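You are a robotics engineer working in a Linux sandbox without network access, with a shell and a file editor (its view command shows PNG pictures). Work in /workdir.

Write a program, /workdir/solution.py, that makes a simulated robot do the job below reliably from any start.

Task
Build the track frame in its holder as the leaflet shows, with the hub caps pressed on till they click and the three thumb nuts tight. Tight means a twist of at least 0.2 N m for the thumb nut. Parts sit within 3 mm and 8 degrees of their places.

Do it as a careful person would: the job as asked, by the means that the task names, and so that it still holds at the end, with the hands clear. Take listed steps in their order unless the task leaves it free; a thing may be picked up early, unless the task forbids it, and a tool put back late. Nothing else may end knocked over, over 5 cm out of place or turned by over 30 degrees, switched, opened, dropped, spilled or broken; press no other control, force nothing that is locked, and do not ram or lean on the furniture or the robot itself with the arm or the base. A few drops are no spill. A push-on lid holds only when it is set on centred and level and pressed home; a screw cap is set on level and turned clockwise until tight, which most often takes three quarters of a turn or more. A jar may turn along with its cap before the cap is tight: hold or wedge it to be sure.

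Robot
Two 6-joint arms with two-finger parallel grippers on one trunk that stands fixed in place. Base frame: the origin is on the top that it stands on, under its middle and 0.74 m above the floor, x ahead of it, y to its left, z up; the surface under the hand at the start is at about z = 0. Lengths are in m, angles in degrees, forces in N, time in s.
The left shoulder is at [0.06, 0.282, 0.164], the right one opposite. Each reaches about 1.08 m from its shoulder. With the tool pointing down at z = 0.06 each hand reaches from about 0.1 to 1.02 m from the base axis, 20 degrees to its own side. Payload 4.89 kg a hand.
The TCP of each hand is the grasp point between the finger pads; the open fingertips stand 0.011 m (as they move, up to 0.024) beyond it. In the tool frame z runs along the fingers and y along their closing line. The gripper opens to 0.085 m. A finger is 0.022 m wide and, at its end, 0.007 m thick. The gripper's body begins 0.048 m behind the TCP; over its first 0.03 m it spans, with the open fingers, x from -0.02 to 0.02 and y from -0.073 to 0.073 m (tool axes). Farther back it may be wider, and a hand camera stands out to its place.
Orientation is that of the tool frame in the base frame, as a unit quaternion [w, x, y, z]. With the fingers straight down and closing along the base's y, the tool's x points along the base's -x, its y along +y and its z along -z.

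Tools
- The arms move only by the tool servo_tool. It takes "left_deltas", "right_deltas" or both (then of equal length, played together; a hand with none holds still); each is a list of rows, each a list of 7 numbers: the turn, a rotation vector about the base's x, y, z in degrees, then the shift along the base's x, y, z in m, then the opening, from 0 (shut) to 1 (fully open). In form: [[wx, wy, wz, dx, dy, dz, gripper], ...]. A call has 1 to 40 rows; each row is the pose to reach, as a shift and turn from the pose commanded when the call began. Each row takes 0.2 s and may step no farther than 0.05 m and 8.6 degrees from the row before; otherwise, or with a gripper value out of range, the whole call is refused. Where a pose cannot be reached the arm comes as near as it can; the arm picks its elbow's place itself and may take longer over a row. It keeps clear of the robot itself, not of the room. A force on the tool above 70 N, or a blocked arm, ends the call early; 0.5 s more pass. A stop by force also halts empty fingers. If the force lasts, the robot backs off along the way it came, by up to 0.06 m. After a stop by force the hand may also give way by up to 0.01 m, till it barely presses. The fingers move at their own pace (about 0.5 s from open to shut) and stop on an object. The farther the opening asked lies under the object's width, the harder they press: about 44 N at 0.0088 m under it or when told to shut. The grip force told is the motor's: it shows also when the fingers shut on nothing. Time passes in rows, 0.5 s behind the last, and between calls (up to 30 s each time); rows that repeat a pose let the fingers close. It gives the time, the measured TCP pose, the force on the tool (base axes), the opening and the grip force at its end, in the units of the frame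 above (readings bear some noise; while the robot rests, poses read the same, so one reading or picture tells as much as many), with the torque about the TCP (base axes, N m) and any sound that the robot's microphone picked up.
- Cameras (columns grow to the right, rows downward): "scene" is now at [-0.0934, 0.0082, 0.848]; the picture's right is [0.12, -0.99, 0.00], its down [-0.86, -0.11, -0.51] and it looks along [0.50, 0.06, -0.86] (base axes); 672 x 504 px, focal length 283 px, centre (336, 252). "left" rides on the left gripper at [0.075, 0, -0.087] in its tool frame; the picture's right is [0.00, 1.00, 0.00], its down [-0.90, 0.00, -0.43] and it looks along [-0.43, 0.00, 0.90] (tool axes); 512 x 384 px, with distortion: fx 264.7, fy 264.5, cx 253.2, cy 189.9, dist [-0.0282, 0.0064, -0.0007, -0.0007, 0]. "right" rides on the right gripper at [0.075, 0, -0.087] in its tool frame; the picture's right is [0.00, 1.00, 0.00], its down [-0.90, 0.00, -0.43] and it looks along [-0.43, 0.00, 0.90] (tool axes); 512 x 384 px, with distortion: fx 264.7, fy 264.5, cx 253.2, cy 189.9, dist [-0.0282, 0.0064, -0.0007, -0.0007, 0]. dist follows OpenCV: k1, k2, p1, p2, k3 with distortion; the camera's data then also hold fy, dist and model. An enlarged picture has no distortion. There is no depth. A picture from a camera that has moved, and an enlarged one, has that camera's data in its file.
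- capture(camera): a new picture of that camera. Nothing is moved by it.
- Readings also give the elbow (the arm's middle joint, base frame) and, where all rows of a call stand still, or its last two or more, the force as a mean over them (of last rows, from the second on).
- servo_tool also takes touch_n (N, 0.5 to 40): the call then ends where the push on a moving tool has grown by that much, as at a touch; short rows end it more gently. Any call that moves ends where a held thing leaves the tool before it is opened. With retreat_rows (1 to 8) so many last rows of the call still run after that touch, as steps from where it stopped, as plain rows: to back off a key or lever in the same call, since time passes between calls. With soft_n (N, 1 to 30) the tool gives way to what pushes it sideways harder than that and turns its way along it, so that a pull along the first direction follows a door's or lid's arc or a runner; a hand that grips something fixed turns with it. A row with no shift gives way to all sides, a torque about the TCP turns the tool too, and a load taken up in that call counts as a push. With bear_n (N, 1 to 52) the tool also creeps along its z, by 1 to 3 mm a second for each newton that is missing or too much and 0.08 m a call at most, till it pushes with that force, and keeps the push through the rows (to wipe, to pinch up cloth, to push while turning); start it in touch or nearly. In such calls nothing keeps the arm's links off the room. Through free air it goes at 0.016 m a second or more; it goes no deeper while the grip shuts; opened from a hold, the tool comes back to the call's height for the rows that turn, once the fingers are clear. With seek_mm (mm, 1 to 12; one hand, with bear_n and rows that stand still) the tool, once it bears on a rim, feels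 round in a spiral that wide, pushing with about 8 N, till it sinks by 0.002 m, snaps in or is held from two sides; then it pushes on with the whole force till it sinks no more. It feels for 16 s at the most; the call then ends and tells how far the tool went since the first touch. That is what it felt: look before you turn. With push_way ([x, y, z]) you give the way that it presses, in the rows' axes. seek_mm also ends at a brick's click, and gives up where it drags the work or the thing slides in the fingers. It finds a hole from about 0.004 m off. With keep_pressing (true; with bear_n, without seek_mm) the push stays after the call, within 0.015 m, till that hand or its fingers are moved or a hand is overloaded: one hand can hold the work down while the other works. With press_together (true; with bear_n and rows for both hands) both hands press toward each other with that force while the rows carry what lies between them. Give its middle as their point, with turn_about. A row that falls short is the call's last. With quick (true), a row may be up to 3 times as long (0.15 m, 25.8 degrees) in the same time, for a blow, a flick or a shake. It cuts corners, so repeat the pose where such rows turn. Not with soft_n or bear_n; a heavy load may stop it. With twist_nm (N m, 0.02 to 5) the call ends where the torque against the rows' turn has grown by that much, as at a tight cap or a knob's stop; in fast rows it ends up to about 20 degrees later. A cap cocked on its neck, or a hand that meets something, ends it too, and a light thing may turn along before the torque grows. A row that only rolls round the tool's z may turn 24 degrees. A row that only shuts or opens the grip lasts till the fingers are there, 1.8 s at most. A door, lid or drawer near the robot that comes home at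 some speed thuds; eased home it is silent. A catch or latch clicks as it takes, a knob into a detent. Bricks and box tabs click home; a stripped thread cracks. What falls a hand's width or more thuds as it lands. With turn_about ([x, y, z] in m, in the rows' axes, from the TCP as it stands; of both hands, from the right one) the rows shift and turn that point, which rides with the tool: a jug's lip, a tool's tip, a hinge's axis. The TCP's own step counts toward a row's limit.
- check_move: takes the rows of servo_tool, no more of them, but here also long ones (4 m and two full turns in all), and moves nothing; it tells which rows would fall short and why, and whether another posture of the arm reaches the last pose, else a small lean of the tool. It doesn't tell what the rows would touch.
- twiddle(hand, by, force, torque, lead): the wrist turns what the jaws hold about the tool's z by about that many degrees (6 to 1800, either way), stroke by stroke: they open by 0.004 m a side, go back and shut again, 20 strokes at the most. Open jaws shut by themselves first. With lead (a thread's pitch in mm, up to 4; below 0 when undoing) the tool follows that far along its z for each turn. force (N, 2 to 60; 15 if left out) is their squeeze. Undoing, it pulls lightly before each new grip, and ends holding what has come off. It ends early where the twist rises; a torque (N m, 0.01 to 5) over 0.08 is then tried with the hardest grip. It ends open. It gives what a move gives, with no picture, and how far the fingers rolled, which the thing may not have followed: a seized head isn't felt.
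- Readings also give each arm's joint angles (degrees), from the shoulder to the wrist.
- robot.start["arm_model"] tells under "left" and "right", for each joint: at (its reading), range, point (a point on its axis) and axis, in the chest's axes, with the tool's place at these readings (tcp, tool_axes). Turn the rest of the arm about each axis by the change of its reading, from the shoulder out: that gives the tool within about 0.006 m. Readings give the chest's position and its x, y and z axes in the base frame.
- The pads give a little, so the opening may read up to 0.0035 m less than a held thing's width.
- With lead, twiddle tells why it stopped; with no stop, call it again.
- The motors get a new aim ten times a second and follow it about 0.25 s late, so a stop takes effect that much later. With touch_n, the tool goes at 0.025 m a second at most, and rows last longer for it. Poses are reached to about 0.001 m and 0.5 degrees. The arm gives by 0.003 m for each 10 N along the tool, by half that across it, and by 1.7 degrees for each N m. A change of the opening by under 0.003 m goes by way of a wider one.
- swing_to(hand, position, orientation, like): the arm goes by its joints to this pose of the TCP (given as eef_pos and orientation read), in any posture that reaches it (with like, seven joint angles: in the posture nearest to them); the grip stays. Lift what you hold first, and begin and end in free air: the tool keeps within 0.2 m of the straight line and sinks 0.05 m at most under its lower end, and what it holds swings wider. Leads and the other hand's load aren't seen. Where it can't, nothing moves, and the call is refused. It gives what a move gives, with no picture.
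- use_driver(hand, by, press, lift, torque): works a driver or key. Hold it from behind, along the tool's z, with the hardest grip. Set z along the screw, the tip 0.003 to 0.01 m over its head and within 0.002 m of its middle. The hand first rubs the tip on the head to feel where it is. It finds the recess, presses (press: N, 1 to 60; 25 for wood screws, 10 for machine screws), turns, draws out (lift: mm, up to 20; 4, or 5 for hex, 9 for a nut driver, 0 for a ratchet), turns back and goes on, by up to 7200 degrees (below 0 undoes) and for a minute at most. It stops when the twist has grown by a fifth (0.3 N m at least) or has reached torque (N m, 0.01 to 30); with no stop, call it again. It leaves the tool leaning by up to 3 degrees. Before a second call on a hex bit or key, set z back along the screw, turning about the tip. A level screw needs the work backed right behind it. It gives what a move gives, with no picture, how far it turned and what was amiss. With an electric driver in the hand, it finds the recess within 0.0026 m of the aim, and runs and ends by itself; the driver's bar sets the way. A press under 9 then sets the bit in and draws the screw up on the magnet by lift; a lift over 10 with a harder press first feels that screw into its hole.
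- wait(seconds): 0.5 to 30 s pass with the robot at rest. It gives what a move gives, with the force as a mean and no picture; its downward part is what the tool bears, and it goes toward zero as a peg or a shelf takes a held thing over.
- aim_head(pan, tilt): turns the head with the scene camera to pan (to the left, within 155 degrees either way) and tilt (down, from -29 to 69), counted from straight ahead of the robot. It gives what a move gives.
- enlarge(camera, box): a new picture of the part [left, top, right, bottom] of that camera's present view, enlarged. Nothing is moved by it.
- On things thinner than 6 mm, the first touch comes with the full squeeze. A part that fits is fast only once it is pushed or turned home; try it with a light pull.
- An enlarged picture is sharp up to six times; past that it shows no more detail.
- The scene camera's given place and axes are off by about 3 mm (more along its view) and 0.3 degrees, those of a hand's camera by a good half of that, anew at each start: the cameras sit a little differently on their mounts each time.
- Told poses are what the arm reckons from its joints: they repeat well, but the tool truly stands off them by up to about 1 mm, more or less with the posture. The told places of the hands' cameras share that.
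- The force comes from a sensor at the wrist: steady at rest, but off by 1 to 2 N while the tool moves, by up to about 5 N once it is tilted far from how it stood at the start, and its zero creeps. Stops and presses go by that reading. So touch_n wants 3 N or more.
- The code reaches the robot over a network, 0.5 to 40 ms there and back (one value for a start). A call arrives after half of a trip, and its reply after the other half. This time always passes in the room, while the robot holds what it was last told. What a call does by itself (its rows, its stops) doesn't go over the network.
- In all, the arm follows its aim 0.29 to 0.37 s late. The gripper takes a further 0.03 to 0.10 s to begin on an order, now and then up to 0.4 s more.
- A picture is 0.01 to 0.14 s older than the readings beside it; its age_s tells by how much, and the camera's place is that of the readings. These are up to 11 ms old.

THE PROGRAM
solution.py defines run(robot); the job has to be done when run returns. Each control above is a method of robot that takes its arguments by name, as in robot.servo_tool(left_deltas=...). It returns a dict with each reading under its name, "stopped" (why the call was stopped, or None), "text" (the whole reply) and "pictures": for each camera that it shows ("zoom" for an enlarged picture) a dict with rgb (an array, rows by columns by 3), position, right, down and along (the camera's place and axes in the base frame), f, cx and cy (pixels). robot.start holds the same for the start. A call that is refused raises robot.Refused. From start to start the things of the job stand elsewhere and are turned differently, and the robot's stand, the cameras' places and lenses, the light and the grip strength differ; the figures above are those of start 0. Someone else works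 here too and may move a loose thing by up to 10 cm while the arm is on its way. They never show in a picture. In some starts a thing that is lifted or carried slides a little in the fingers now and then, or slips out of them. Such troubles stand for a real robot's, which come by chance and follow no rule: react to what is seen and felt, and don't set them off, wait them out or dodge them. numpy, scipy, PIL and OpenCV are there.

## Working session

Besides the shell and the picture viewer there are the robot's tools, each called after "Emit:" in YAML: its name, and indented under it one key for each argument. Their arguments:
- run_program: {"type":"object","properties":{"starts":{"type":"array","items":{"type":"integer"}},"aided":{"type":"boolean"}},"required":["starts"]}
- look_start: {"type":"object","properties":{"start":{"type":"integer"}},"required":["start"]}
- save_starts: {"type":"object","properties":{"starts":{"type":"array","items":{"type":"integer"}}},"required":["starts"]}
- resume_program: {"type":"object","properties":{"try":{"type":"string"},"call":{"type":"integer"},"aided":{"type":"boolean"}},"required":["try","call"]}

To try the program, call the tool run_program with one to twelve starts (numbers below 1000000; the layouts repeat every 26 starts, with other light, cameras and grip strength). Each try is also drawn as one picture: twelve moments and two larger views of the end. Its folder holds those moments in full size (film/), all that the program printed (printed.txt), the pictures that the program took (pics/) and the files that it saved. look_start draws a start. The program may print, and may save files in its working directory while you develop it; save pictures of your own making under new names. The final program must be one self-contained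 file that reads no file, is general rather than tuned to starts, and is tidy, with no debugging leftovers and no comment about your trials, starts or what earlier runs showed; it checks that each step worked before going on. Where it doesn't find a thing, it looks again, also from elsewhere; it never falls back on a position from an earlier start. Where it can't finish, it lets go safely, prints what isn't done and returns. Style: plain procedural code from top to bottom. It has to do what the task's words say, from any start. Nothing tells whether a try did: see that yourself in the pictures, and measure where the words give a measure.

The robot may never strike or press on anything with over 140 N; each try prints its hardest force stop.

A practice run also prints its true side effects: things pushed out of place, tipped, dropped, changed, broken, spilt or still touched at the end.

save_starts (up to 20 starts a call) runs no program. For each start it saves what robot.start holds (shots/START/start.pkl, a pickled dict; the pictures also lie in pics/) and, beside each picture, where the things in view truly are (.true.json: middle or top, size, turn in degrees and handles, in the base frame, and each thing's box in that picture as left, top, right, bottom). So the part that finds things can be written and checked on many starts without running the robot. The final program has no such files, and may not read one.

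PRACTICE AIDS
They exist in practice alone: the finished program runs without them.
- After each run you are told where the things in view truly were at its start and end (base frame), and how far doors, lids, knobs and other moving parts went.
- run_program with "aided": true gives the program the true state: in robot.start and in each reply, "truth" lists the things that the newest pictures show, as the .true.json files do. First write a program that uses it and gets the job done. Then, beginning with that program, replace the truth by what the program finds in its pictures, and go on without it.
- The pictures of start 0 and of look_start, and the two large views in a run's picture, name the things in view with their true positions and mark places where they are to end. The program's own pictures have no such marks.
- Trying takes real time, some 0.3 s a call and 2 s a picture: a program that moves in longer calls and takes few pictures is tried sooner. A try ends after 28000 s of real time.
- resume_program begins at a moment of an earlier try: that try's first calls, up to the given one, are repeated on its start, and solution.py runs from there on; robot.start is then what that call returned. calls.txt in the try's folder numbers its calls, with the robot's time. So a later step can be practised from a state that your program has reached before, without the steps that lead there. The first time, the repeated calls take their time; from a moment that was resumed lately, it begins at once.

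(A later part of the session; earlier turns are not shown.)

```bash
cd /workdir/dev; cat p2_edges.py p3_arm.py
```

```text
# ---------------------------------------------------------------- pictures and edges
# A view is a dict: rgb, eye (the camera's place), axes (columns right, down, along), f and centre.

WIDEST_SHIFT = 120


def project(view, points):
    local = (np.asarray(points, float) - view['eye']) @ view['axes']
    return view['centre'] + view['f'] * local[..., :2] / np.maximum(local[..., 2:], 1e-3)


def rays(view, pixels):
    flat = (np.asarray(pixels, float) - view['centre']) / view['f']
    return np.concatenate([flat, np.ones_like(flat[..., :1])], -1) @ view['axes'].T


def onto_level(view, pixels, z):
    ray = rays(view, pixels)
    return view['eye'] + ray * (z - view['eye'][2]) / ray[..., 2:]


def inside(view, pixels, margin=0):
    rows, columns = view['rgb'].shape[:2]
    return ((pixels[..., 0] >= margin) & (pixels[..., 0] <= columns - 1 - margin)
            & (pixels[..., 1] >= margin) & (pixels[..., 1] <= rows - 1 - margin))


def pick_pixels(image, pixels):
    pixels = np.asarray(pixels, np.float32)
    return cv2.remap(image, pixels[..., 0], pixels[..., 1], cv2.INTER_LINEAR, borderMode=cv2.BORDER_REPLICATE)


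def gradients(view):
    if 'gradients' not in view:
        image = np.sqrt(cv2.GaussianBlur(view['rgb'].astype(np.float32), (0, 0), 1.0) + 4)
        view['gradients'] = [cv2.Sobel(image, cv2.CV_32F, 1 - k, k, scale=1 / 8) for k in (0, 1)]
    return view['gradients']


def edge_strength(gx, gy, nx, ny):
    """How strong an edge with this normal is; edges that run another way count for little."""
    across = np.sqrt(((gx * nx + gy * ny) ** 2).mean(-1))
    along = np.sqrt(((gy * nx - gx * ny) ** 2).mean(-1))
    return np.maximum(across - 0.6 * along, 0)


def hidden_by_box(eye, points, box):
    """Whether the line from the eye to each point passes through a box (middle, axes, half sizes)."""
    middle, axes, half = box
    start = (eye - middle) @ axes
    step = (points - eye) @ axes
    step = np.where(np.abs(step) < 1e-9, 1e-9, step)
    a, b = (-half - start) / step, (half - start) / step
    enter, leave = np.minimum(a, b).max(-1), np.maximum(a, b).min(-1)
    return (enter < leave) & (enter < 1) & (leave > 0)


def circle(middle, radius, count):
    angles = np.linspace(0, 2 * np.pi, count, endpoint=False)
    out = np.column_stack([np.cos(angles), np.sin(angles), 0 * angles])
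    return middle + radius * out, np.cross(UP, out)


def segment(start, end, spacing):
    run = np.subtract(end, start, dtype=float)
    shares = np.linspace(0.1, 0.9, int(np.linalg.norm(run) / spacing) + 2)[:, None]
    return start + shares * run, np.tile(unit(run), (len(shares), 1))


def outline(view, shape, middle, axes):
    """The edges of a body that this view shows: points, their pixels and their normals there."""
    foot = middle - axes[:, 2] * shape['height'] / 2 * MM
    eye = (view['eye'] - foot) @ axes / MM
    pieces = [circle((0, 0, z), r, int(np.clip(r * 7, 32, 84))) for z, r in shape.get('rings', ())]
    pieces += [circle((x, y, z), r, 20) for x, y, z, r in shape.get('marks', ())]
    pieces += [segment(a, b, shape['spacing']) for a, b in shape.get('lines', ())]
    for z0, r0, z1, r1 in shape.get('sides', ()):
        cosine = (r0 + (r1 - r0) / (z1 - z0) * (eye[2] - z0)) / np.hypot(eye[0], eye[1])
        for sign in (-1, 1) if abs(cosine) < 0.77 else ():
            out = heading(np.degrees(np.arctan2(eye[1], eye[0]) + sign * np.arccos(cosine)))
            pieces.append(segment(r0 * out + UP * z0, r1 * out + UP * z1, 0.9))
    points, tangents = (np.vstack(column) for column in zip(*pieces))
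    march = points + np.geomspace(0.8, 60, 22)[:, None, None] * unit(eye - points)
    z, r = march[..., 2], np.hypot(march[..., 0], march[..., 1])
    seen = np.ones(len(points), bool)
    for z0, z1, inner, outer in shape.get('solid', ()):
        seen &= ~((z > z0 + 0.05) & (z < z1 - 0.05) & (r > inner + 0.9 * (inner > 0)) & (r < outer - 0.25)).any(0)
    points, tangents = foot + points @ axes.T * MM, tangents @ axes.T
    for box in view.get('blocks', ()):
        seen &= ~hidden_by_box(view['eye'], points, box)
    pixels = project(view, points)
    along = project(view, points + tangents * 1e-4) - pixels
    normals = np.stack([-along[:, 1], along[:, 0]], 1) / (np.linalg.norm(along, axis=1, keepdims=True) + 1e-9)
    seen &= inside(view, pixels, 3)
    return points[seen], pixels[seen], normals[seen]


def coarser(view, middle, grain):
    """The view with pixels of about grain (m) at this place, if its own are finer."""
    factor = int(grain * view['f'] / np.linalg.norm(middle - view['eye']) + 0.5)
    if factor <= 1:
        return view
    if factor not in view:
        rows, columns = np.array(view['rgb'].shape[:2]) // factor
        rgb = cv2.resize(view['rgb'][:rows * factor, :columns * factor], (columns, rows), interpolation=cv2.INTER_AREA)
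        view[factor] = dict(rgb=rgb, eye=view['eye'], axes=view['axes'], f=view['f'] / factor,
                            centre=(view['centre'] + 0.5) / factor - 0.5, blocks=view.get('blocks', ()))
    return view[factor]


def match_map(view, pixels, normals, reach):
    """How much edge an outline finds in the picture for every shift of up to reach pixels."""
    if 'directed' not in view:
        gx, gy = gradients(view)
        maps = [edge_strength(gx, gy, np.float32(np.cos(a)), np.float32(np.sin(a))) for a in np.arange(8) * np.pi / 8]
        view['directed'] = [cv2.copyMakeBorder(cv2.GaussianBlur(m / (m + np.float32(0.1)), (0, 0), 0.8),
                                               *[WIDEST_SHIFT] * 4, cv2.BORDER_CONSTANT) for m in maps]
    bins = np.round(np.arctan2(normals[:, 1], normals[:, 0]) / (np.pi / 8)).astype(int) % 8
    total = np.zeros((2 * reach + 1, 2 * reach + 1), np.float32)
    for (u, v), k in zip(np.round(pixels).astype(int) + WIDEST_SHIFT - reach, bins):
        total += view['directed'][k][v:v + 2 * reach + 1, u:u + 2 * reach + 1]
    return total


def best_place(views, shape, middle, axes, spans, grain=0.0004):
    """Tries the body at all shifts within spans (rows, m, either way). Returns the best middle and its score."""
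    steps = [np.linspace(-1, 1, 2 * int(np.linalg.norm(span) / grain + 0.5) + 1) for span in spans]
    shifts = np.stack(np.meshgrid(*steps), -1).reshape(-1, len(spans)) @ np.array(spans)
    score, count = np.zeros(len(shifts)), 0
    for view in views:
        view = coarser(view, middle, grain)
        points, pixels, normals = outline(view, shape, middle, axes)
        if len(points) >= 12:
            moves = np.round(project(view, points.mean(0) + shifts) - project(view, points.mean(0))).astype(int)
            reach = min(np.abs(moves).max(), WIDEST_SHIFT)
            moves = np.clip(moves, -reach, reach) + reach
            score += match_map(view, pixels, normals, reach)[moves[:, 1], moves[:, 0]]
            count += len(points)
    return (middle + shifts[score.argmax()], score.max() / count) if count else (middle, 0.0)


def nearest_edges(view, pixels, normals, reach):
    """For each point the offset along its normal to the likeliest edge, and that edge's strength."""
    offsets = np.arange(-np.ceil(reach) - 1, np.ceil(reach) + 2)
    across = pixels[:, None] + offsets[None, :, None] * normals[:, None]
    gx, gy = (pick_pixels(g, across) for g in gradients(view))
    strength = edge_strength(gx, gy, normals[:, 0, None, None], normals[:, 1, None, None])
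    before, here, after = strength[:, :-2], strength[:, 1:-1], strength[:, 2:]
    peak = np.where((here >= before) & (here > after), here, 0)
    best = (peak / (peak + 0.1) * np.exp(-(offsets[1:-1] / reach) ** 2)).argmax(1)
    rows = np.arange(len(pixels))
    a, b, c = before[rows, best], here[rows, best], after[rows, best]
    fine = np.clip(0.5 * (a - c) / np.minimum(a - 2 * b + c, -1e-9), -0.5, 0.5)
    return offsets[1:-1][best] + fine, peak[rows, best]


def fit_body(views, shape, middle, axes, shifts, turns=(), reaches=(1.0, 0.7, 0.5, 0.35, 0.3)):
    """Moves a body until its outline lies on the edges in the views.

    shifts (m) and turns (rotation vectors, degrees) hold, as rows, the changes that are likely.
    Returns a dict: middle, axes, the share of the outline that was found and the count of its points.
    """
    shifts, turns = np.reshape(shifts, (-1, 3)), np.radians(np.reshape(turns, (-1, 3)))
    fit = dict(middle=middle, axes=axes, share=0.0, count=0)
    amounts = np.zeros(len(shifts) + len(turns))
    for reach in reaches:
        rows, gaps, weights, found = [], [], [], []
        for view in views:
            points, pixels, normals = outline(view, shape, fit['middle'], fit['axes'])
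            if len(points) < 8:
                continue
            scale = view['f'] / np.linalg.norm(points.mean(0) - view['eye'])
            span = max(reach * MM * scale, 1.5)
            offset, strength = nearest_edges(view, pixels, normals, span)
            slope = np.stack([((project(view, points + e * 1e-5) - pixels) * normals).sum(1) for e in np.eye(3)], 1) / 1e-5
            rows.append(np.hstack([slope @ shifts.T, np.cross(points - fit['middle'], slope) @ turns.T]) / scale)
            gaps.append(offset / scale)
            weights.append(strength / (strength + 0.06) / (1 + (offset / (0.5 * span)) ** 2))
            found.append(np.clip(strength / 0.06, 0, 1) * (np.abs(offset) < max(0.3 * MM * scale, 1.0)))
        if not rows:
            return dict(fit, share=0.0, count=0)
        rows, gaps, weights = np.vstack(rows), np.concatenate(gaps), np.concatenate(weights) / (0.5 * MM) ** 2
        normal = rows.T @ (rows * weights[:, None]) + np.eye(len(amounts))
        amounts += np.linalg.solve(normal, rows.T @ (weights * gaps) - amounts)
        fit = dict(middle=middle + amounts[:len(shifts)] @ shifts, share=float(np.concatenate(found).mean()),
                   axes=Rotation.from_rotvec(amounts[len(shifts):] @ turns).as_matrix() @ axes, count=len(gaps))
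    return fit

# ---------------------------------------------------------------- the robot's shape
# A pose is (x, y, z, yaw, tilt) of the TCP. A link is (one end, the other end, radius).

UPPER_ARM, FOREARM, SHOULDER_Z, WRIST_ASIDE, WRIST_AHEAD, WRIST_TO_TCP = 0.425, 0.392, 0.164, 0.1337, 0.1, 0.242
FULL_GAP = 0.085
HEAD_POST = [box_between((-50, -50, 0), (50, 50, 60)), box_between((-40, -40, 60), (40, 40, 110)),
             box_between((-90, -28, 110), (70, 28, 150)), box_between((-40, -18, 150), (15, 18, 330)),
             box_between((-90, -18, 330), (-10, 18, 560))]


def base_of(hand):
    return np.array([0.06, 0.42 * SIDE[hand], 0.0])


def tip_beyond(gap):
    """How far the fingertips stand beyond the TCP at this opening."""
    return float(np.interp(gap, (0, 0.012, 0.03, 0.045, 0.06, 0.085), (23.8, 24.2, 23.4, 21.7, 18.9, 11.0))) * MM


def finger_boxes(gap):
    tip, half = tip_beyond(gap) / MM, gap / 2 / MM
    return [box_between((-width, sign * (half + inner), tip - high), (width, sign * (half + outer), tip - low))
            for width, inner, outer, low, high in ((11, 0, 7, 0, 38), (11, 7, 14, 7, 40), (19, 2, 31, 37, 60))
            for sign in (-1, 1)]


def palm_boxes():
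    return [box_between((-20, -73, -100), (20, 73, -35)), box_between((-55, -42, -150), (38, 42, -78)),
            box_between((38, -16, -122), (98, 16, -82))]


def surface_points(box, spacing):
    middle, axes, half = box
    grid = np.stack(np.meshgrid(*[np.linspace(-h, h, int(np.ceil(2 * h / spacing)) + 1) for h in half]), -1).reshape(-1, 3)
    return middle + grid[(np.abs(grid) > half - 1e-9).any(1)] @ axes.T


def tool_points(gap):
    """Points on the gripper in its own frame, and the room that each needs."""
    groups = [surface_points(box, spacing) for box, spacing
              in zip(finger_boxes(gap) + palm_boxes(), (0.0075, 0.0075, 0.011, 0.011, 0.02, 0.02, 0.034, 0.047, 0.032))]
    room = np.repeat(np.array((0, 0, 0, 0, 2, 2, 5, 6, 6)) * MM, [len(g) for g in groups])
    return np.vstack(groups), room


def posture(hand, poses):
    """The arm's links, its heading, its last joint's angle and whether it reaches, for each of the poses."""
    side, base = SIDE[hand], base_of(hand)
    axes = tool_axes(poses[:, 3], poses[:, 4])
    wrist = poses[:, :3] - WRIST_TO_TCP * axes[:, :, 2]
    out = wrist - base
    ahead = np.sqrt(np.maximum(out[:, 0] ** 2 + out[:, 1] ** 2 - WRIST_ASIDE ** 2, 1e-6))
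    facing = np.arctan2(out[:, 1], out[:, 0]) + side * np.arctan2(WRIST_ASIDE, ahead)
    forward = np.stack([np.cos(facing), np.sin(facing), 0 * facing], 1)
    inward = side * np.cross(forward, UP)
    spur = side * unit(np.cross(inward, axes[:, :, 2]))
    knee = wrist - WRIST_AHEAD * spur
    far, high = ((knee - base) * forward).sum(1), knee[:, 2] - SHOULDER_Z
    span = np.hypot(far, high)
    bend = np.arccos(np.clip((span ** 2 - UPPER_ARM ** 2 - FOREARM ** 2) / (2 * UPPER_ARM * FOREARM), -1, 1))
    lean = np.arctan2(far, high) - np.arctan2(FOREARM * np.sin(bend), UPPER_ARM + FOREARM * np.cos(bend))
    shoulder = base + SHOULDER_Z * UP + 0 * forward
    elbow = shoulder + UPPER_ARM * (np.sin(lean)[:, None] * forward + np.cos(lean)[:, None] * UP)
    roll = np.degrees(np.arctan2((spur * axes[:, :, 1]).sum(1), -(spur * axes[:, :, 0]).sum(1)))
    links = [(base + 0 * forward, shoulder, 0.064), (shoulder, shoulder + 0.15 * inward, 0.064),
             (shoulder + 0.138 * inward, elbow + 0.138 * inward, 0.052), (elbow, elbow + 0.15 * inward, 0.064),
             (elbow, knee - 0.127 * inward, 0.046), (knee - 0.15 * inward, knee, 0.044),
             (knee - 0.02 * spur, wrist, 0.044), (wrist - 0.02 * axes[:, :, 2], wrist + 0.09 * axes[:, :, 2], 0.044)]
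    reaches = ((ahead > 0.09) & (np.abs(facing) < np.radians(150)) & (np.abs(roll) < 168) & (lean > np.radians(-60))
               & (bend > np.radians(20)) & (bend < np.radians(157.5)) & (np.abs((inward * axes[:, :, 2]).sum(1)) < 0.9))
    return dict(links=links, axes=axes, facing=np.degrees(facing), roll=roll, reaches=reaches)


def link_balls(links, count=7):
    """Balls along the links: their middles for each pose, and their radii."""
    shares = np.linspace(0, 1, count)[:, None]
    middles = np.concatenate([a[:, None] + shares * (b - a)[:, None] for a, b, _ in links], 1)
    return middles, np.repeat([radius for _, _, radius in links], count)


def from_link(points, link):
    a, b, radius = link
    run, offset = (b - a)[:, None], points - a[:, None]
    share = np.clip((offset * run).sum(-1) / (run * run).sum(-1), 0, 1)
    return np.linalg.norm(offset - share[..., None] * run, axis=-1) - radius


def from_solid(points, solid):
    """The distance of points from a box, or from a drum (middle, axis, (radius, half height))."""
    middle, axes, half = solid
    local = (points - middle) @ axes
    if len(half) == 2:
        local = np.stack([np.sqrt(np.maximum(((points - middle) ** 2).sum(-1) - local ** 2, 0)), local], -1)
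    beyond = np.abs(local) - half
    return np.linalg.norm(np.maximum(beyond, 0), axis=-1) + np.minimum(beyond.max(-1), 0)


def drum(foot, radius, height):
    return np.asarray(foot, float) + UP * height / 2, UP, np.array([radius, height / 2])


def free_room(hand, poses, gap, solids, others, load=None):
    """For each pose the least room (m, at most 0.02) that arm, hand and load have; below 0 they would hit.

    others are the other arm's links; load holds points of the carried part in the tool's frame.
    """
    reaches = posture(hand, poses)['reaches']
    if not reaches.all():
        room = np.full(len(poses), -1.0)
        if reaches.any():
            room[reaches] = free_room(hand, poses[reaches], gap, solids, others, load)
        return room
    arm = posture(hand, poses)
    points, need = tool_points(gap)
    if load is not None:
        points, need = np.vstack([points, load]), np.concatenate([need, np.zeros(len(load))])
    tool = poses[:, None, :3] + points @ arm['axes'].transpose(0, 2, 1)
    balls, radii = link_balls(arm['links'][2:])
    points, need = np.concatenate([tool, balls], 1), np.concatenate([need, radii + 0.012])
    room = np.minimum(0.02, (balls[..., 2] - radii).min(1) - 0.012)
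    room = np.minimum(room, (tool[..., 2] - need[:tool.shape[1]]).min(1) * 10)
    near = np.concatenate([tool[:, ::3], balls[:, -21:]], 1)
    near_need = np.concatenate([need[:tool.shape[1]:3], radii[-21:]]) + 0.012
    for link in arm['links'][:3]:
        room = np.minimum(room, (from_link(near, link) - near_need).min(1))
    room = np.minimum(room, from_link(tool[:, ::3], arm['links'][4]).min(1) - 0.02)
    for link in others:
        room = np.minimum(room, (from_link(points[:, ::2], link) - need[::2]).min(1) - 0.025)
    low, high = (points - need[:, None]).min(1), (points + need[:, None]).max(1)
    for solid in solids:
        size = np.linalg.norm(solid[2]) + 0.02
        close = (room > -0.01) & (solid[0] > low - size).all(1) & (solid[0] < high + size).all(1)
        if close.any():
            room[close] = np.minimum(room[close], (from_solid(points[close], solid) - need).min(1))
    return room
```

```bash
cd /workdir/dev; cat p4_move.py p5_map.py p6_parts.py
```

```text
# ---------------------------------------------------------------- moving
# job is a dict with all that is known: the robot and its last reply, for each hand the pose that it is
# told to hold (aim), its opening and its load, and the solids and parts on the table.

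STAND = HEAD_POST + [drum(base_of(hand), 0.076, 0.025) for hand in SIDE]
PARKED = {hand: np.array([0.45, 0.39 * side, 0.45, 0, 0]) for hand, side in SIDE.items()}
GIVE = 0.0004  # m that the arm yields for each N


def call(job, tool, **arguments):
    """Calls one of the robot's tools and notes what the microphone picked up."""
    reply = getattr(job['robot'], tool)(**arguments)
    job['sounds'] += str(reply.get('heard') or '')
    return reply


def reading(job, hand, name):
    return np.array(job['reply'][f'{hand}_{name}'])


def measured(job, hand):
    w, x, y, z = reading(job, hand, 'orientation')
    return reading(job, hand, 'eef_pos'), Rotation.from_quat([x, y, z, w]).as_matrix()


def aimed(job, hand):
    position, axes = job['aim'][hand]
    return np.array([*position, *Rotation.from_matrix(axes @ DOWN).as_euler('ZYX', degrees=True)[:2]])


def lose_aim(job, hand, give=0.0):
    """After a stop the pose that the arm holds is known from readings alone."""
    position, axes = measured(job, hand)
    job['aim'][hand], job['readings'][hand] = (position - give, axes), 1


def mend_aim(job, hand):
    """Each move in free air lands with its own small error, so the readings are averaged."""
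    job['readings'][hand] += 1
    share = 1 / job['readings'][hand]
    (position, axes), (read, read_axes) = job['aim'][hand], measured(job, hand)
    job['aim'][hand] = position + share * (read - position), turn(rotvec(read_axes @ axes.T), share) @ axes


def drive(job, hand, poses, **options):
    """Plays the poses as rows. Returns why the arm stopped early, or None."""
    for first in range(0, len(poses), 40):
        some = np.array(poses[first:first + 40])
        position, axes = job['aim'][hand]
        goals = tool_axes(some[:, 3], some[:, 4])
        turns = rotvec(goals @ axes.T)
        for before, here in zip(turns, turns[1:]):
            if np.linalg.norm(here - before) > 180:
                here *= 1 - 360 / np.linalg.norm(here)
        rows = np.column_stack([turns, some[:, :3] - position, np.full(len(some), min(job['gap'][hand] / FULL_GAP, 1.0))])
        job['reply'] = call(job, 'servo_tool', **{hand + '_deltas': rows.tolist()}, **options)
        job['aim'][hand] = some[-1, :3], goals[-1]
        give = GIVE * reading(job, hand, 'force')
        if job['reply']['stopped']:
            lose_aim(job, hand)
            return job['reply']['stopped']
        if 'bear_n' in options:
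            lose_aim(job, hand, give * UP)
        elif np.linalg.norm(measured(job, hand)[0] - some[-1, :3]) > 0.002 + np.linalg.norm(give):
            lose_aim(job, hand)
            return 'fell short'
    return None


def line(start, goal, step=0.045, swing=8.0):
    """Evenly spaced poses after start, up to goal."""
    change = goal - start
    change[3] = wrap(change[3])
    count = np.ceil(max(np.linalg.norm(change[:3]) / step, np.linalg.norm(change[3:]) / swing, 1))
    return start + np.arange(1, count + 1)[:, None] / count * change


def sweep(hand, start, goal, step=0.045, swing=8.0):
    """Like line, but round the arm's base, and turning the way that the last joint allows."""
    ends, base = np.array([start, goal]), base_of(hand)
    facing = posture(hand, ends)['facing']
    ends[:, 3] = facing + wrap(ends[:, 3] - facing)
    out = ends[:, :3] - base
    ends[:, 0], ends[:, 1] = np.hypot(out[:, 0], out[:, 1]), np.arctan2(out[:, 1], out[:, 0])
    change = ends[1] - ends[0]
    length = np.linalg.norm(change[:3] * (1, ends[:, 0].max(), 1))
    count = np.ceil(max(length / step, np.linalg.norm(change[3:]) / swing, 1))
    poses = ends[0] + np.arange(1, count + 1)[:, None] / count * change
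    poses[:, :2] = base[:2] + poses[:, :1] * np.column_stack([np.cos(poses[:, 1]), np.sin(poses[:, 1])])
    return poses


def moved(pose, shift):
    return np.concatenate([pose[..., :3] + shift, pose[..., 3:]], -1)


def backed(pose, distance):
    """The pose drawn back along the fingers."""
    return moved(pose, -distance * tool_axes(pose[..., 3], pose[..., 4])[..., 2])


def raised(pose, level):
    return backed(pose, max(level - pose[2], 0) / np.cos(np.radians(pose[4])))


def part_solid(part):
    shape = PARTS[part['kind']]
    if part['kind'] == 'plate':
        return part['middle'], part['axes'], np.array(shape['size']) / 2 * MM
    return part['middle'], part['axes'][:, 2], np.array([shape['radius'], shape['height'] / 2]) * MM


def arm_links(hand, pose):
    """The links of an arm at this pose, with one more for its gripper."""
    return posture(hand, pose[None])['links'] + [(backed(pose[None], 0.11)[:, :3], backed(pose[None], 0.04)[:, :3], 0.085)]


def frame_point(job, pin, height):
    return job['frame'][0] + job['frame'][1] @ np.array([*pin, height]) * MM


def fixed_solids(job):
    solids = job['room'] + job['leaflet'] + job['board'] + job['rests']
    if job['frame'] is not None:
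        solids += [placed(box, *job['frame']) for box in HOLDER]
        solids += [drum(frame_point(job, pin, 0), 0.003, top * MM) for pin, top in PIN_TOPS.items()]
    return solids


def room_at(job, hand, poses, gap=None, without=None, other=None):
    """The room at these poses for the hand with its load, or else for the bare hand with this opening.

    The other arm is taken to be parked unless its pose is given.
    """
    load = job['load'][hand]
    points = load['points'] if load and gap is None else None
    if gap is None:
        gap = load['gap'] if load else max(job['gap'][hand], reading(job, hand, 'finger_gap'))
    solids = fixed_solids(job) + [part_solid(part) for part in job['parts'] if part is not without and part is not load]
    others = arm_links(OTHER[hand], PARKED[OTHER[hand]] if other is None else other)
    return free_room(hand, poses, gap, solids, others, points)


def route(job, hand, goal):
    """Legs of poses that lead to the goal clear of everything, as low as may be; None if there are none."""
    start, other, load = aimed(job, hand), aimed(job, OTHER[hand]), job['load'][hand]
    needs = np.minimum(room_at(job, hand, np.array([start, goal]), other=other) - 0.001, 0.007)
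    if needs[1] < -0.001:
        return None
    if np.linalg.norm(start[:2] - goal[:2]) < 0.03 and np.abs(wrap(start[3:] - goal[3:])).max() < 12:
        if room_at(job, hand, line(start, goal, 0.008), other=other).min() >= max(needs.min(), 0):
            return [line(start, goal)]
    hang = max(0.024, load['points'][:, 2].max() if load and load['kind'] != 'plate' else 0)
    levels = hang + np.array((0.038, 0.052, 0.069, 0.09, 0.12, 0.16, 0.22, 0.29))
    chance = np.random.default_rng(0)
    for trial in range(250):
        level = levels[trial] if trial < len(levels) else chance.uniform(levels[0], 0.13 + trial * 0.001)
        stops = [raised(start, level), raised(goal, level)]
        if trial >= len(levels):
            direct = sweep(hand, *stops)
            via = direct[chance.integers(len(direct))] + chance.normal(size=5) * (0.07, 0.07, 0.03, 25, 8)
            via[2], via[4] = max(via[2], level), via[4] * chance.uniform()
            stops.insert(1, via)
        fine = np.vstack([sweep(hand, a, b, 0.012, 4.0) for a, b in zip(stops, stops[1:])])
        if any(room_at(job, hand, some, other=other).min() < 0.007 for some in (fine[::4], fine)):
            continue
        if (np.abs(np.diff(posture(hand, fine)['roll'])) > 30).any():
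            continue
        if all(room_at(job, hand, line(a, b, 0.01), other=other).min() >= need
               for (a, b), need in zip(((start, stops[0]), (stops[-1], goal)), needs)):
            legs = [(start, stops[0])] + list(zip(stops, stops[1:])) + [(stops[-1], goal)]
            return [line(a, b) if k in (0, len(legs) - 1) else sweep(hand, a, b)
                    for k, (a, b) in enumerate(legs) if np.abs(a - b).max() > 1e-4]
    return None


def travel(job, hand, goal):
    """Takes the hand through free air to the goal. Returns None, or why it is not there."""
    for _ in range(2):
        legs, stopped = route(job, hand, np.array(goal, float)), None
        if legs is None:
            return 'no way'
        for leg in legs:
            stopped = drive(job, hand, np.vstack([leg, leg[-1]]) if leg is legs[-1] else leg)
            if stopped:
                break
            mend_aim(job, hand)
        if stopped != 'fell short':
            break
    return stopped


def park(job, hand):
    if np.linalg.norm(aimed(job, hand)[:3] - PARKED[hand][:3]) > 0.01:
        travel(job, hand, PARKED[hand])


def go(job, hand, goal):
    """Like travel, with the other arm out of the way."""
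    park(job, OTHER[hand])
    job['active'] = hand
    return travel(job, hand, goal)


def shift(job, hand, by, step=0.045, **options):
    start = aimed(job, hand)
    return drive(job, hand, line(start, moved(start, by), step), **options)


def back_off(job, hand, distance):
    """Draws the hand back along its fingers, and lets it come to rest."""
    poses = line(aimed(job, hand), backed(aimed(job, hand), distance), 0.02)
    drive(job, hand, np.vstack([poses, poses[-1]]))
    mend_aim(job, hand)


def set_gap(job, hand, gap):
    """Opens or shuts the fingers where the hand stands, and returns the gap that they reach."""
    job['gap'][hand] = gap
    drive(job, hand, [aimed(job, hand)] * 2)
    return float(reading(job, hand, 'finger_gap'))

# ---------------------------------------------------------------- the table from above
# A map is a picture of one level, 1 mm to the pixel, whose rows run along x and whose columns run along y.

LEVEL = np.eye(3)[:2]
COLOURED = dict(red=['sprocket'], yellow=['top roller', 'nut'], dark=['roller', 'cap', 'sleeve', 'idler'])
BOARD = [box_between((-50, -75, 0), (50, 75, 8))] + [box_between((22, y - 4, 8), (32, y + 4, 19)) for y in (-45, 0, 45)]
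HOLDER = [box_between((-61, -198, 0), (61, 198, 12)), box_between((-29, -186, 12), (29, 186, 20))] + [
    box_between((-44, y - 15, 12), (44, y + 15, 20)) for y in (-66, 66)]
RESTS = [box_between((-36, y - 6, -15), (36, y + 6, -3)) for y in (-63, 63)]
MAP_CORNER, MAP_SIZE, MAP_Z = np.array([-0.15, -0.85]), (1100, 1700), 0.012
MAP_X, MAP_Y = np.meshgrid(*[corner + np.arange(size, dtype=np.float32) * np.float32(MM)
                             for corner, size in zip(MAP_CORNER.tolist(), MAP_SIZE)], indexing='ij')


def alike(kind):
    """The kinds that have this kind's colour."""
    return next((kinds for kinds in COLOURED.values() if kind in kinds), [kind])


def disc(width):
    return cv2.getStructuringElement(cv2.MORPH_ELLIPSE, (width, width))


def opened(mask, width):
    return cv2.morphologyEx(mask.astype(np.uint8), cv2.MORPH_OPEN, disc(width)) > 0


def closed(mask, width):
    return cv2.morphologyEx(mask.astype(np.uint8), cv2.MORPH_CLOSE, disc(width)) > 0


def largest_patch(mask):
    count, labels, stats, _ = cv2.connectedComponentsWithStats(mask.astype(np.uint8))
    return labels == 1 + stats[1:, cv2.CC_STAT_AREA].argmax() if count > 1 else mask


def under(box, margin=0.0):
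    """The map's pixels that lie under a level box."""
    middle, axes, half = box
    x, y = MAP_X - np.float32(middle[0]), MAP_Y - np.float32(middle[1])
    return np.all([np.abs(x * np.float32(axes[0, k]) + y * np.float32(axes[1, k])) < half[k] + margin for k in (0, 1)], 0)


def paint_out(mask, view, points):
    """Clears the part of a picture's mask that the convex body with these points covers."""
    points = points[(points - view['eye']) @ view['axes'][:, 2] > 0.01]
    if len(points) > 2:
        pixels = np.clip(project(view, points), -20000, 20000)
        cv2.fillConvexPoly(mask, cv2.convexHull(np.round(pixels).astype(np.int32)), 0)


def robot_bodies(job, margin):
    """Convex clouds of points that cover the robot as it stands."""
    ball = unit(surface_points(box_between((-1, -1, -1), (1, 1, 1)), 0.5 * MM))
    bodies = [surface_points(box, 0.02) for box in HEAD_POST]
    for hand in SIDE:
        for a, b, radius in posture(hand, aimed(job, hand)[None])['links'][1:]:
            bodies.append(np.vstack([a + share * (b - a) + (radius + 0.008) * ball for share in np.linspace(0, 1, 6)]))
        rim = circle(base_of(hand), 1, 24)[0] - base_of(hand)
        bodies.append(base_of(hand) + np.vstack([rim * 0.076, rim * 0.076 + UP * 0.02, rim * 0.062 + UP * 0.22]))
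        for middle, axes, half in finger_boxes(float(reading(job, hand, 'finger_gap'))) + palm_boxes()[:2]:
            bodies.append(surface_points(placed((middle, axes, half + margin), *measured(job, hand)), 0.01))
    return bodies


def table_map(views, bodies):
    """Lays views from one place onto the map. That is a view too; 'clear' tells what the bodies do not hide."""
    eye = views[0]['eye']
    chart = dict(rgb=np.zeros((*MAP_SIZE, 3), np.uint8), clear=np.zeros(MAP_SIZE, bool), eye=eye, f=(eye[2] - MAP_Z) / MM,
                 axes=np.array([[0, 1, 0], [1, 0, 0], [0, 0, -1.0]]), centre=(eye[:2] - MAP_CORNER)[::-1] / MM)
    for view in views:
        lens = np.array([[view['f'], 0, view['centre'][0]], [0, view['f'], view['centre'][1]], [0, 0, 1]])
        warp = lens @ view['axes'].T @ np.column_stack([(0, MM, 0), (MM, 0, 0), (*MAP_CORNER, MAP_Z) - view['eye']])
        mask = np.full(view['rgb'].shape[:2], 255, np.uint8)
        for body in bodies:
            paint_out(mask, view, body)
        way = dict(M=warp, dsize=MAP_SIZE[::-1], flags=cv2.INTER_LINEAR | cv2.WARP_INVERSE_MAP)
        ahead = warp[2, 0] * np.arange(MAP_SIZE[1]) + warp[2, 1] * np.arange(MAP_SIZE[0])[:, None] + warp[2, 2] > 0.02
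        shown = (cv2.warpPerspective(np.full_like(mask, 255), **way) == 255) & ahead
        chart['rgb'][shown] = cv2.warpPerspective(view['rgb'], **way)[shown]
        chart['clear'] |= (cv2.warpPerspective(mask, **way) == 255) & ahead
    chart['clear'] &= np.hypot(MAP_X - eye[0], MAP_Y - eye[1]) < 1.3 * eye[2]
    return dict(chart, **colour_classes(chart['rgb'], chart['clear']))


def colour_classes(image, clear):
    """Masks of the map by colour. Tints are taken against the blue table's, which cancels the light's own."""
    logs = np.log(cv2.GaussianBlur(image, (0, 0), 0.8).astype(np.float32) + 12)
    light, red, green = logs.mean(2), logs[..., 0] - logs[..., 2], logs[..., 1] - logs[..., 2]
    bluish = clear & (red < -0.15) & (green - red < 0.4)
    if not bluish.any():
        bluish = clear | True
    light, red, green = (tint - np.median(tint[bluish][::7]) for tint in (light, red, green))
    blue = clear & (np.abs(red) < 0.2) & (np.abs(green - red / 2) < 0.07) & (light > -0.9)
    weight = cv2.blur(blue.astype(np.float32), (101, 101))
    local = light - cv2.blur(light * blue, (101, 101)) / np.maximum(weight, 0.05)
    masks = dict(table=blue & (local > -0.6), dark=local < -0.6, red=(red > 1.0) & (green < 0.45 * red),
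                 yellow=(red > np.where(local < -0.9, 1.1, 1.45)) & (green > 0.55 * red),
                 wood=opened((red > 0.7) & (red < 1.55) & (green > 0.5 * red) & (local > -0.9), 5),
                 white=(red > 0.25) & (red < 0.85) & (local > 0.1))
    return {name: mask & clear for name, mask in masks.items()}


def best_rectangle(score, size, border):
    """The pixel and yaw of the rectangle (mm) whose inside stands out most against its border, and by how much."""
    small = cv2.resize(score.astype(np.float32), None, fx=1 / 4, fy=1 / 4, interpolation=cv2.INTER_AREA)
    span = int(np.hypot(*size) / 8 + border / 2)
    x, y = np.mgrid[-span:span + 1, -span:span + 1] * 4.0
    best = (-np.inf, None, None)
    for yaw in np.arange(-90, 90, 2.0):
        c, s, _ = heading(yaw)
        beyond = np.maximum(np.abs(c * x + s * y) - size[0] / 2, np.abs(c * y - s * x) - size[1] / 2)
        within = np.clip(0.5 - beyond / 4, 0, 1)
        around = (beyond < border) * (1 - within)
        found = cv2.filter2D(small, -1, within / within.sum() - around / around.sum(), borderType=cv2.BORDER_CONSTANT)
        if found.max() > best[0]:
            best = found.max(), np.array(np.unravel_index(found.argmax(), found.shape)), yaw
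    return best[1][::-1] * 4 + 1.5, best[2], best[0]


def find_frame(chart):
    """The frame is the dark strip on the white holder; its pins tell which way round it lies."""
    pixel, yaw, _ = best_rectangle(-1.0 * chart['white'], (58, 330), 14)
    tries = []
    for axes in (turn(UP, yaw + more) for more in (-1, 0, 1, 179, 180, 181)):
        spans = axes.T[:2] * ((0.012,), (0.021,))
        tries.append((*best_place([chart], PINS, onto_level(chart, pixel, 0.02) * (1, 1, 0), axes, spans, 0.001), axes))
    middle, score, axes = max(tries, key=lambda found: found[1])
    fit = fit_body([chart], PINS, middle, axes, LEVEL * 0.002, [UP], (2.0, 1.5, 1.0))
    return (fit['middle'], fit['axes']) if score > 0.46 else None


def find_leaflet(job, chart):
    """The leaflet's sloping face and the stand behind it, from the line on which its foot meets the table."""
    beyond = (MAP_X > job['frame'][0][0] + 0.075) & (MAP_X < job['table'][1][0] - 0.03) & under(table_box(job), -0.01)
    sheet = largest_patch(opened(closed(chart['white'] & beyond, 9), 15))
    columns = np.flatnonzero(sheet.any(0))
    if len(columns) < 200:
        return []
    middle = columns[len(columns) // 6:-len(columns) // 6]
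    foot = sheet[:, middle].argmax(0)
    half = len(middle) // 2
    slope = np.median((foot[-half:] - foot[:half]) / (middle[-half:] - middle[:half]))
    start = np.median(foot - slope * middle)
    along = columns[sheet[np.round(start + slope * columns + 6).astype(int), columns]]
    column = (along.min() + along.max()) / 2
    origin = onto_level(chart, (column, start + slope * column), 0) - (0.002, 0, 0)
    axes = turn(UP, -np.degrees(np.arctan(slope)))
    return [placed(box_between((-2, -213, -5), (9, 213, 308)), origin, axes @ turn((0, 1, 0), 29.4)),
            placed(box_between((60, -213, 0), (195, 213, 100)), origin, axes),
            placed(box_between((120, -213, 0), (195, 213, 210)), origin, axes)]


def table_box(job):
    low, high = job['table']
    return box_between((*low / MM, -20), (*high / MM, 0))


def find_fixtures(job, chart):
    """Finds the table's edges, the wall and the bench beside it, the leaflet and the parts board."""
    x, y, _ = job['frame'][0]
    limits = []
    for k, band, least in ((0, np.abs(MAP_Y - y) < 0.42, 0.3), (1, np.abs(MAP_X - x - 0.1) < 0.14, 0.7)):
        share = (chart['table'] & band).sum(1 - k) / np.maximum((chart['clear'] & band).sum(1 - k), 40)
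        limits.append(MAP_CORNER[k] + np.flatnonzero(np.convolve(share > least, np.ones(9), 'same') > 6)[[0, -1]] * MM)
    job['table'] = low, high = np.array(limits).T
    wall, side = high[0] / MM + 5, low[1] / MM
    job['room'] = STAND + [
        box_between((wall, -1500, 0), (wall + 300, 1500, 1500)),
        box_between((0, side - 600, 0), (wall, side - 30, 15)),
        box_between((200, side - 600, 0), (wall, side - 130, 110)),
        box_between((wall - 240, side - 600, 0), (wall, side - 110, 330))]
    job['leaflet'] = find_leaflet(job, chart) or job['leaflet']
    pixel, yaw, contrast = best_rectangle(chart['wood'] & under(table_box(job), -0.01), (100, 150), 10)
    if contrast > 0.4:
        job['board'] = [placed(box, onto_level(chart, pixel, 0.008) * (1, 1, 0), turn(UP, yaw)) for box in BOARD]

# ---------------------------------------------------------------- finding the parts
# A part is a dict: kind, middle, axes and the score of its best sighting. It is 'sure' once it was seen whole and
# well, 'examined' once it was measured from close by and 'fitted' once it is on the frame.

WITHIN_REACH = (MAP_X > 0.04) | (np.abs(np.abs(MAP_Y) - 0.2) < 0.1)


def part_points(part, margin=0.0):
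    """Points whose hull covers a part."""
    middle, axes, half = part_solid(part)
    if part['kind'] == 'plate':
        return surface_points((middle, axes, half + margin), 0.009)
    rim = circle(0, half[0] + margin, 20)[0]
    return middle + np.vstack([rim + UP * sign * (half[1] + margin) for sign in (-1, 1)]) @ part['axes'].T


def box_points(boxes, margin):
    return [surface_points((middle, axes, half + margin), 0.03) for middle, axes, half in boxes]


def uncovered(chart, clouds):
    """The map's pixels that none of these convex clouds of points covers."""
    mask = np.ones(MAP_SIZE, np.uint8)
    for points in clouds:
        paint_out(mask, chart, points)
    return mask > 0


def cover(chart, mask, part):
    """The share of a part's picture that lies in the mask, and how well the two fit each other."""
    hull = cv2.convexHull(np.round(project(chart, part_points(part))).astype(np.int32))[:, 0]
    low, high = hull.min(0) - 6, hull.max(0) + 7
    if low.min() < 0 or (high > MAP_SIZE[::-1]).any():
        return 0.0, 0.0
    near = mask[low[1]:high[1], low[0]:high[0]]
    within = cv2.fillConvexPoly(np.zeros(near.shape, np.uint8), hull - low, 1)
    both, around = (near & (within > 0)).sum(), cv2.dilate(within, disc(11)) > 0
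    return both / within.sum(), both / (near & around | (within > 0)).sum()


def ground_under(job, place):
    """The height of what a round part would stand on there."""
    boxes = job['board'][:1] + [placed(box, *job['frame']) for box in HOLDER]
    boxes += [part_solid(part) for part in job['parts'] if part['kind'] == 'plate']
    tops = [middle[2] + half[2] for middle, axes, half in boxes if (np.abs((place - middle) @ axes)[:2] < half[:2]).all()]
    return max(tops, default=0.0)


def resting_poses(kind):
    """The ways that a round part can rest on a level top: its axis and the height of its middle."""
    shape = PARTS[kind]
    poses = [(axis, shape['height'] / 2 * MM) for axis in ([UP] if shape['either_way'] else [UP, -UP])]
    return poses + [(heading(yaw), shape['radius'] * MM) for yaw in range(0, 180 if shape['either_way'] else 360, 15)]


def name_patch(job, chart, odd, pixel, kinds):
    """The part that best explains the odd patch at this pixel. Of a shiny sleeve little looks odd."""
    tries = []
    for kind in kinds:
        for axis, height in resting_poses(kind):
            level, axes = ground_under(job, onto_level(chart, pixel, MAP_Z)) + height, axes_along(axis)
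            spans = LEVEL * (0.016 if kind in ('sleeve', 'idler', 'sprocket') else 0.011)
            middle, edges = best_place([chart], PARTS[kind], onto_level(chart, pixel, level), axes, spans, 0.001)
            part = dict(kind=kind, middle=middle, axes=axes, edges=edges)
            fit = cover(chart, odd, part)[1]
            tries.append((edges + 0.5 * (min(3 * fit, 0.6) if kind == 'sleeve' else fit) + 0.06 * (axis[2] > 0), part))
    return max(tries, key=lambda found: found[0], default=(0.0, None))


def find_round_parts(job, chart, changed=None):
    """The round parts that lie about on a map, and the mask of where any part would have shown.

    On the holder only what is yellow, red or has changed since the last survey stands out.
    """
    searched = chart['clear'] & WITHIN_REACH & under(table_box(job), -0.01)
    searched &= uncovered(chart, box_points(job['leaflet'][:1], 0.004))
    plain = uncovered(chart, box_points([placed(HOLDER[0], *job['frame'])] + job['rests'], 0.004))
    built = uncovered(chart, box_points([placed(box_between((-35, -184, 12), (35, 184, 66)), *job['frame'])], 0))
    built &= uncovered(chart, [part_points(part, 0.005) for part in job['parts'] if part['kind'] == 'plate'])
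    odd = built & (chart['yellow'] | chart['red'] | plain & ~chart['table'] & ~chart['wood'])
    if changed is not None:
        odd |= changed & ~(plain & built)
    odd = opened(closed(opened(odd & searched, 3), 7), 5)
    searched &= plain & built
    left, parts = odd.astype(np.uint8), []
    for _ in range(40):
        _, radius, _, pixel = cv2.minMaxLoc(cv2.distanceTransform(left, cv2.DIST_L2, 5))
        if radius < 2.8:
            break
        near = np.hypot(*np.mgrid[-30:31, -30:31]) <= radius + 1
        colour = next((name for name in COLOURED
                       if cv2.getRectSubPix(chart[name].view(np.uint8), (61, 61), pixel)[near].mean() > 0.25), 'dark')
        kinds = [kind for kind in COLOURED[colour] if 0.3 < radius / PARTS[kind]['radius'] < 1.9]
        score, part = name_patch(job, chart, odd, pixel, kinds)
        cv2.circle(left, pixel, int(radius) + 4, 0, -1)
        if score > 0.8 and part['edges'] > 0.5 and not any(overlapping(part, other) for other in parts):
            paint_out(left, chart, part_points(part, 0.004))
            parts.append(dict(part, score=score, examined=False, sure=score > 0.97 and cover(chart, searched, part)[0] > 0.9))
    return parts, searched


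def overlapping(part, other):
    radii = PARTS[part['kind']]['radius'] + PARTS[other['kind']]['radius']
    return np.linalg.norm(part['middle'] - other['middle']) < (radii / 2 + 9) * MM


def apart(part, other):
    return np.linalg.norm(part['middle'] - other['middle']) > 0.009


def find_plate(job, chart):
    """The plate is the long yellow patch; its holes tell which way round it lies."""
    yellow = chart['yellow'] & under(table_box(job)) & uncovered(chart, box_points(job['leaflet'][:1], 0.004))
    pixel, yaw, contrast = best_rectangle(yellow, (56, 220), 8)
    if contrast < 0.5:
        return None
    tries = []
    for axes in (turn(UP, yaw + more + half) for more in (-1.5, 0, 1.5) for half in (0, 180)):
        tries.append((*best_place([chart], PARTS['plate'], onto_level(chart, pixel, 0.015), axes, LEVEL * 0.009, 0.001), axes))
    middle, edges, axes = max(tries, key=lambda found: found[1])
    fit = fit_body([chart], PARTS['plate'], middle, axes, LEVEL * 0.002, [UP], (2.0, 1.5, 1.0))
    return dict(kind='plate', middle=fit['middle'], axes=fit['axes'], score=edges, sure=True, examined=False)


def loose_parts(job):
    return [part for part in job['parts'] if 'fitted' not in part and all(part is not load for load in job['load'].values())]


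def forget(job, part):
    job['parts'] = [other for other in job['parts'] if other is not part]


def dismiss(job, part):
    """Forgets a part that is not where it seemed to be. If that was sure, someone has moved it."""
    forget(job, part)
    job['barren'].append(part['middle'])
    job['lost'] |= bool(part['sure'])


def loose_round_parts(job):
    return [part for part in loose_parts(job) if part['kind'] != 'plate']


def update_parts(job, chart, changed=None, keep=None):
    """Brings the list of parts up to what a map shows. A part that it misses is first doubted, then forgotten."""
    found, searched = find_round_parts(job, chart, changed)
    known = loose_round_parts(job)
    for part in (part for part in known if part is not keep):
        new = max((new for new in found if overlapping(part, new)), key=lambda new: new['score'], default=None)
        if new and (new['sure'], new['score']) > (part['sure'], part['score']):
            part.update(new)
        elif not new and cover(chart, searched, part)[0] > 0.95:
            if not part['sure']:
                forget(job, part)
            part.update(sure=False, examined=False, score=0.8)
    for new in found:
        barren = not new['sure'] and any(np.linalg.norm(new['middle'] - place) < 0.014 for place in job['barren'])
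        if not barren and not any(overlapping(part, new) for part in known):
            job['parts'].append(new)
    kept = []
    for part in sorted(loose_round_parts(job), key=lambda part: (part is not keep, not part['sure'], -part['score'])):
        if any(overlapping(part, other) and not (part['examined'] and apart(part, other)) for other in kept):
            forget(job, part)
        else:
            kept.append(part)
    job['unseen'] &= ~cv2.erode(searched.view(np.uint8), disc(31)).view(bool)


def surplus(job, kind):
    """How many more parts of this kind are known for sure than the leaflet asks for."""
    return sum(part['kind'] == kind and part['sure'] for part in job['parts']) - sum(step[0] == kind for step in STEPS)


def lacking(job, kind):
    return surplus(job, kind) < 0


def used_up(job, kind):
    return sum(part['kind'] == kind and 'fitted' in part for part in job['parts']) == sum(step[0] == kind for step in STEPS)


def on_holder(job, part):
    return (np.abs((part['middle'] - job['frame'][0]) @ job['frame'][1])[:2] < HOLDER[0][2][:2]).all()
```

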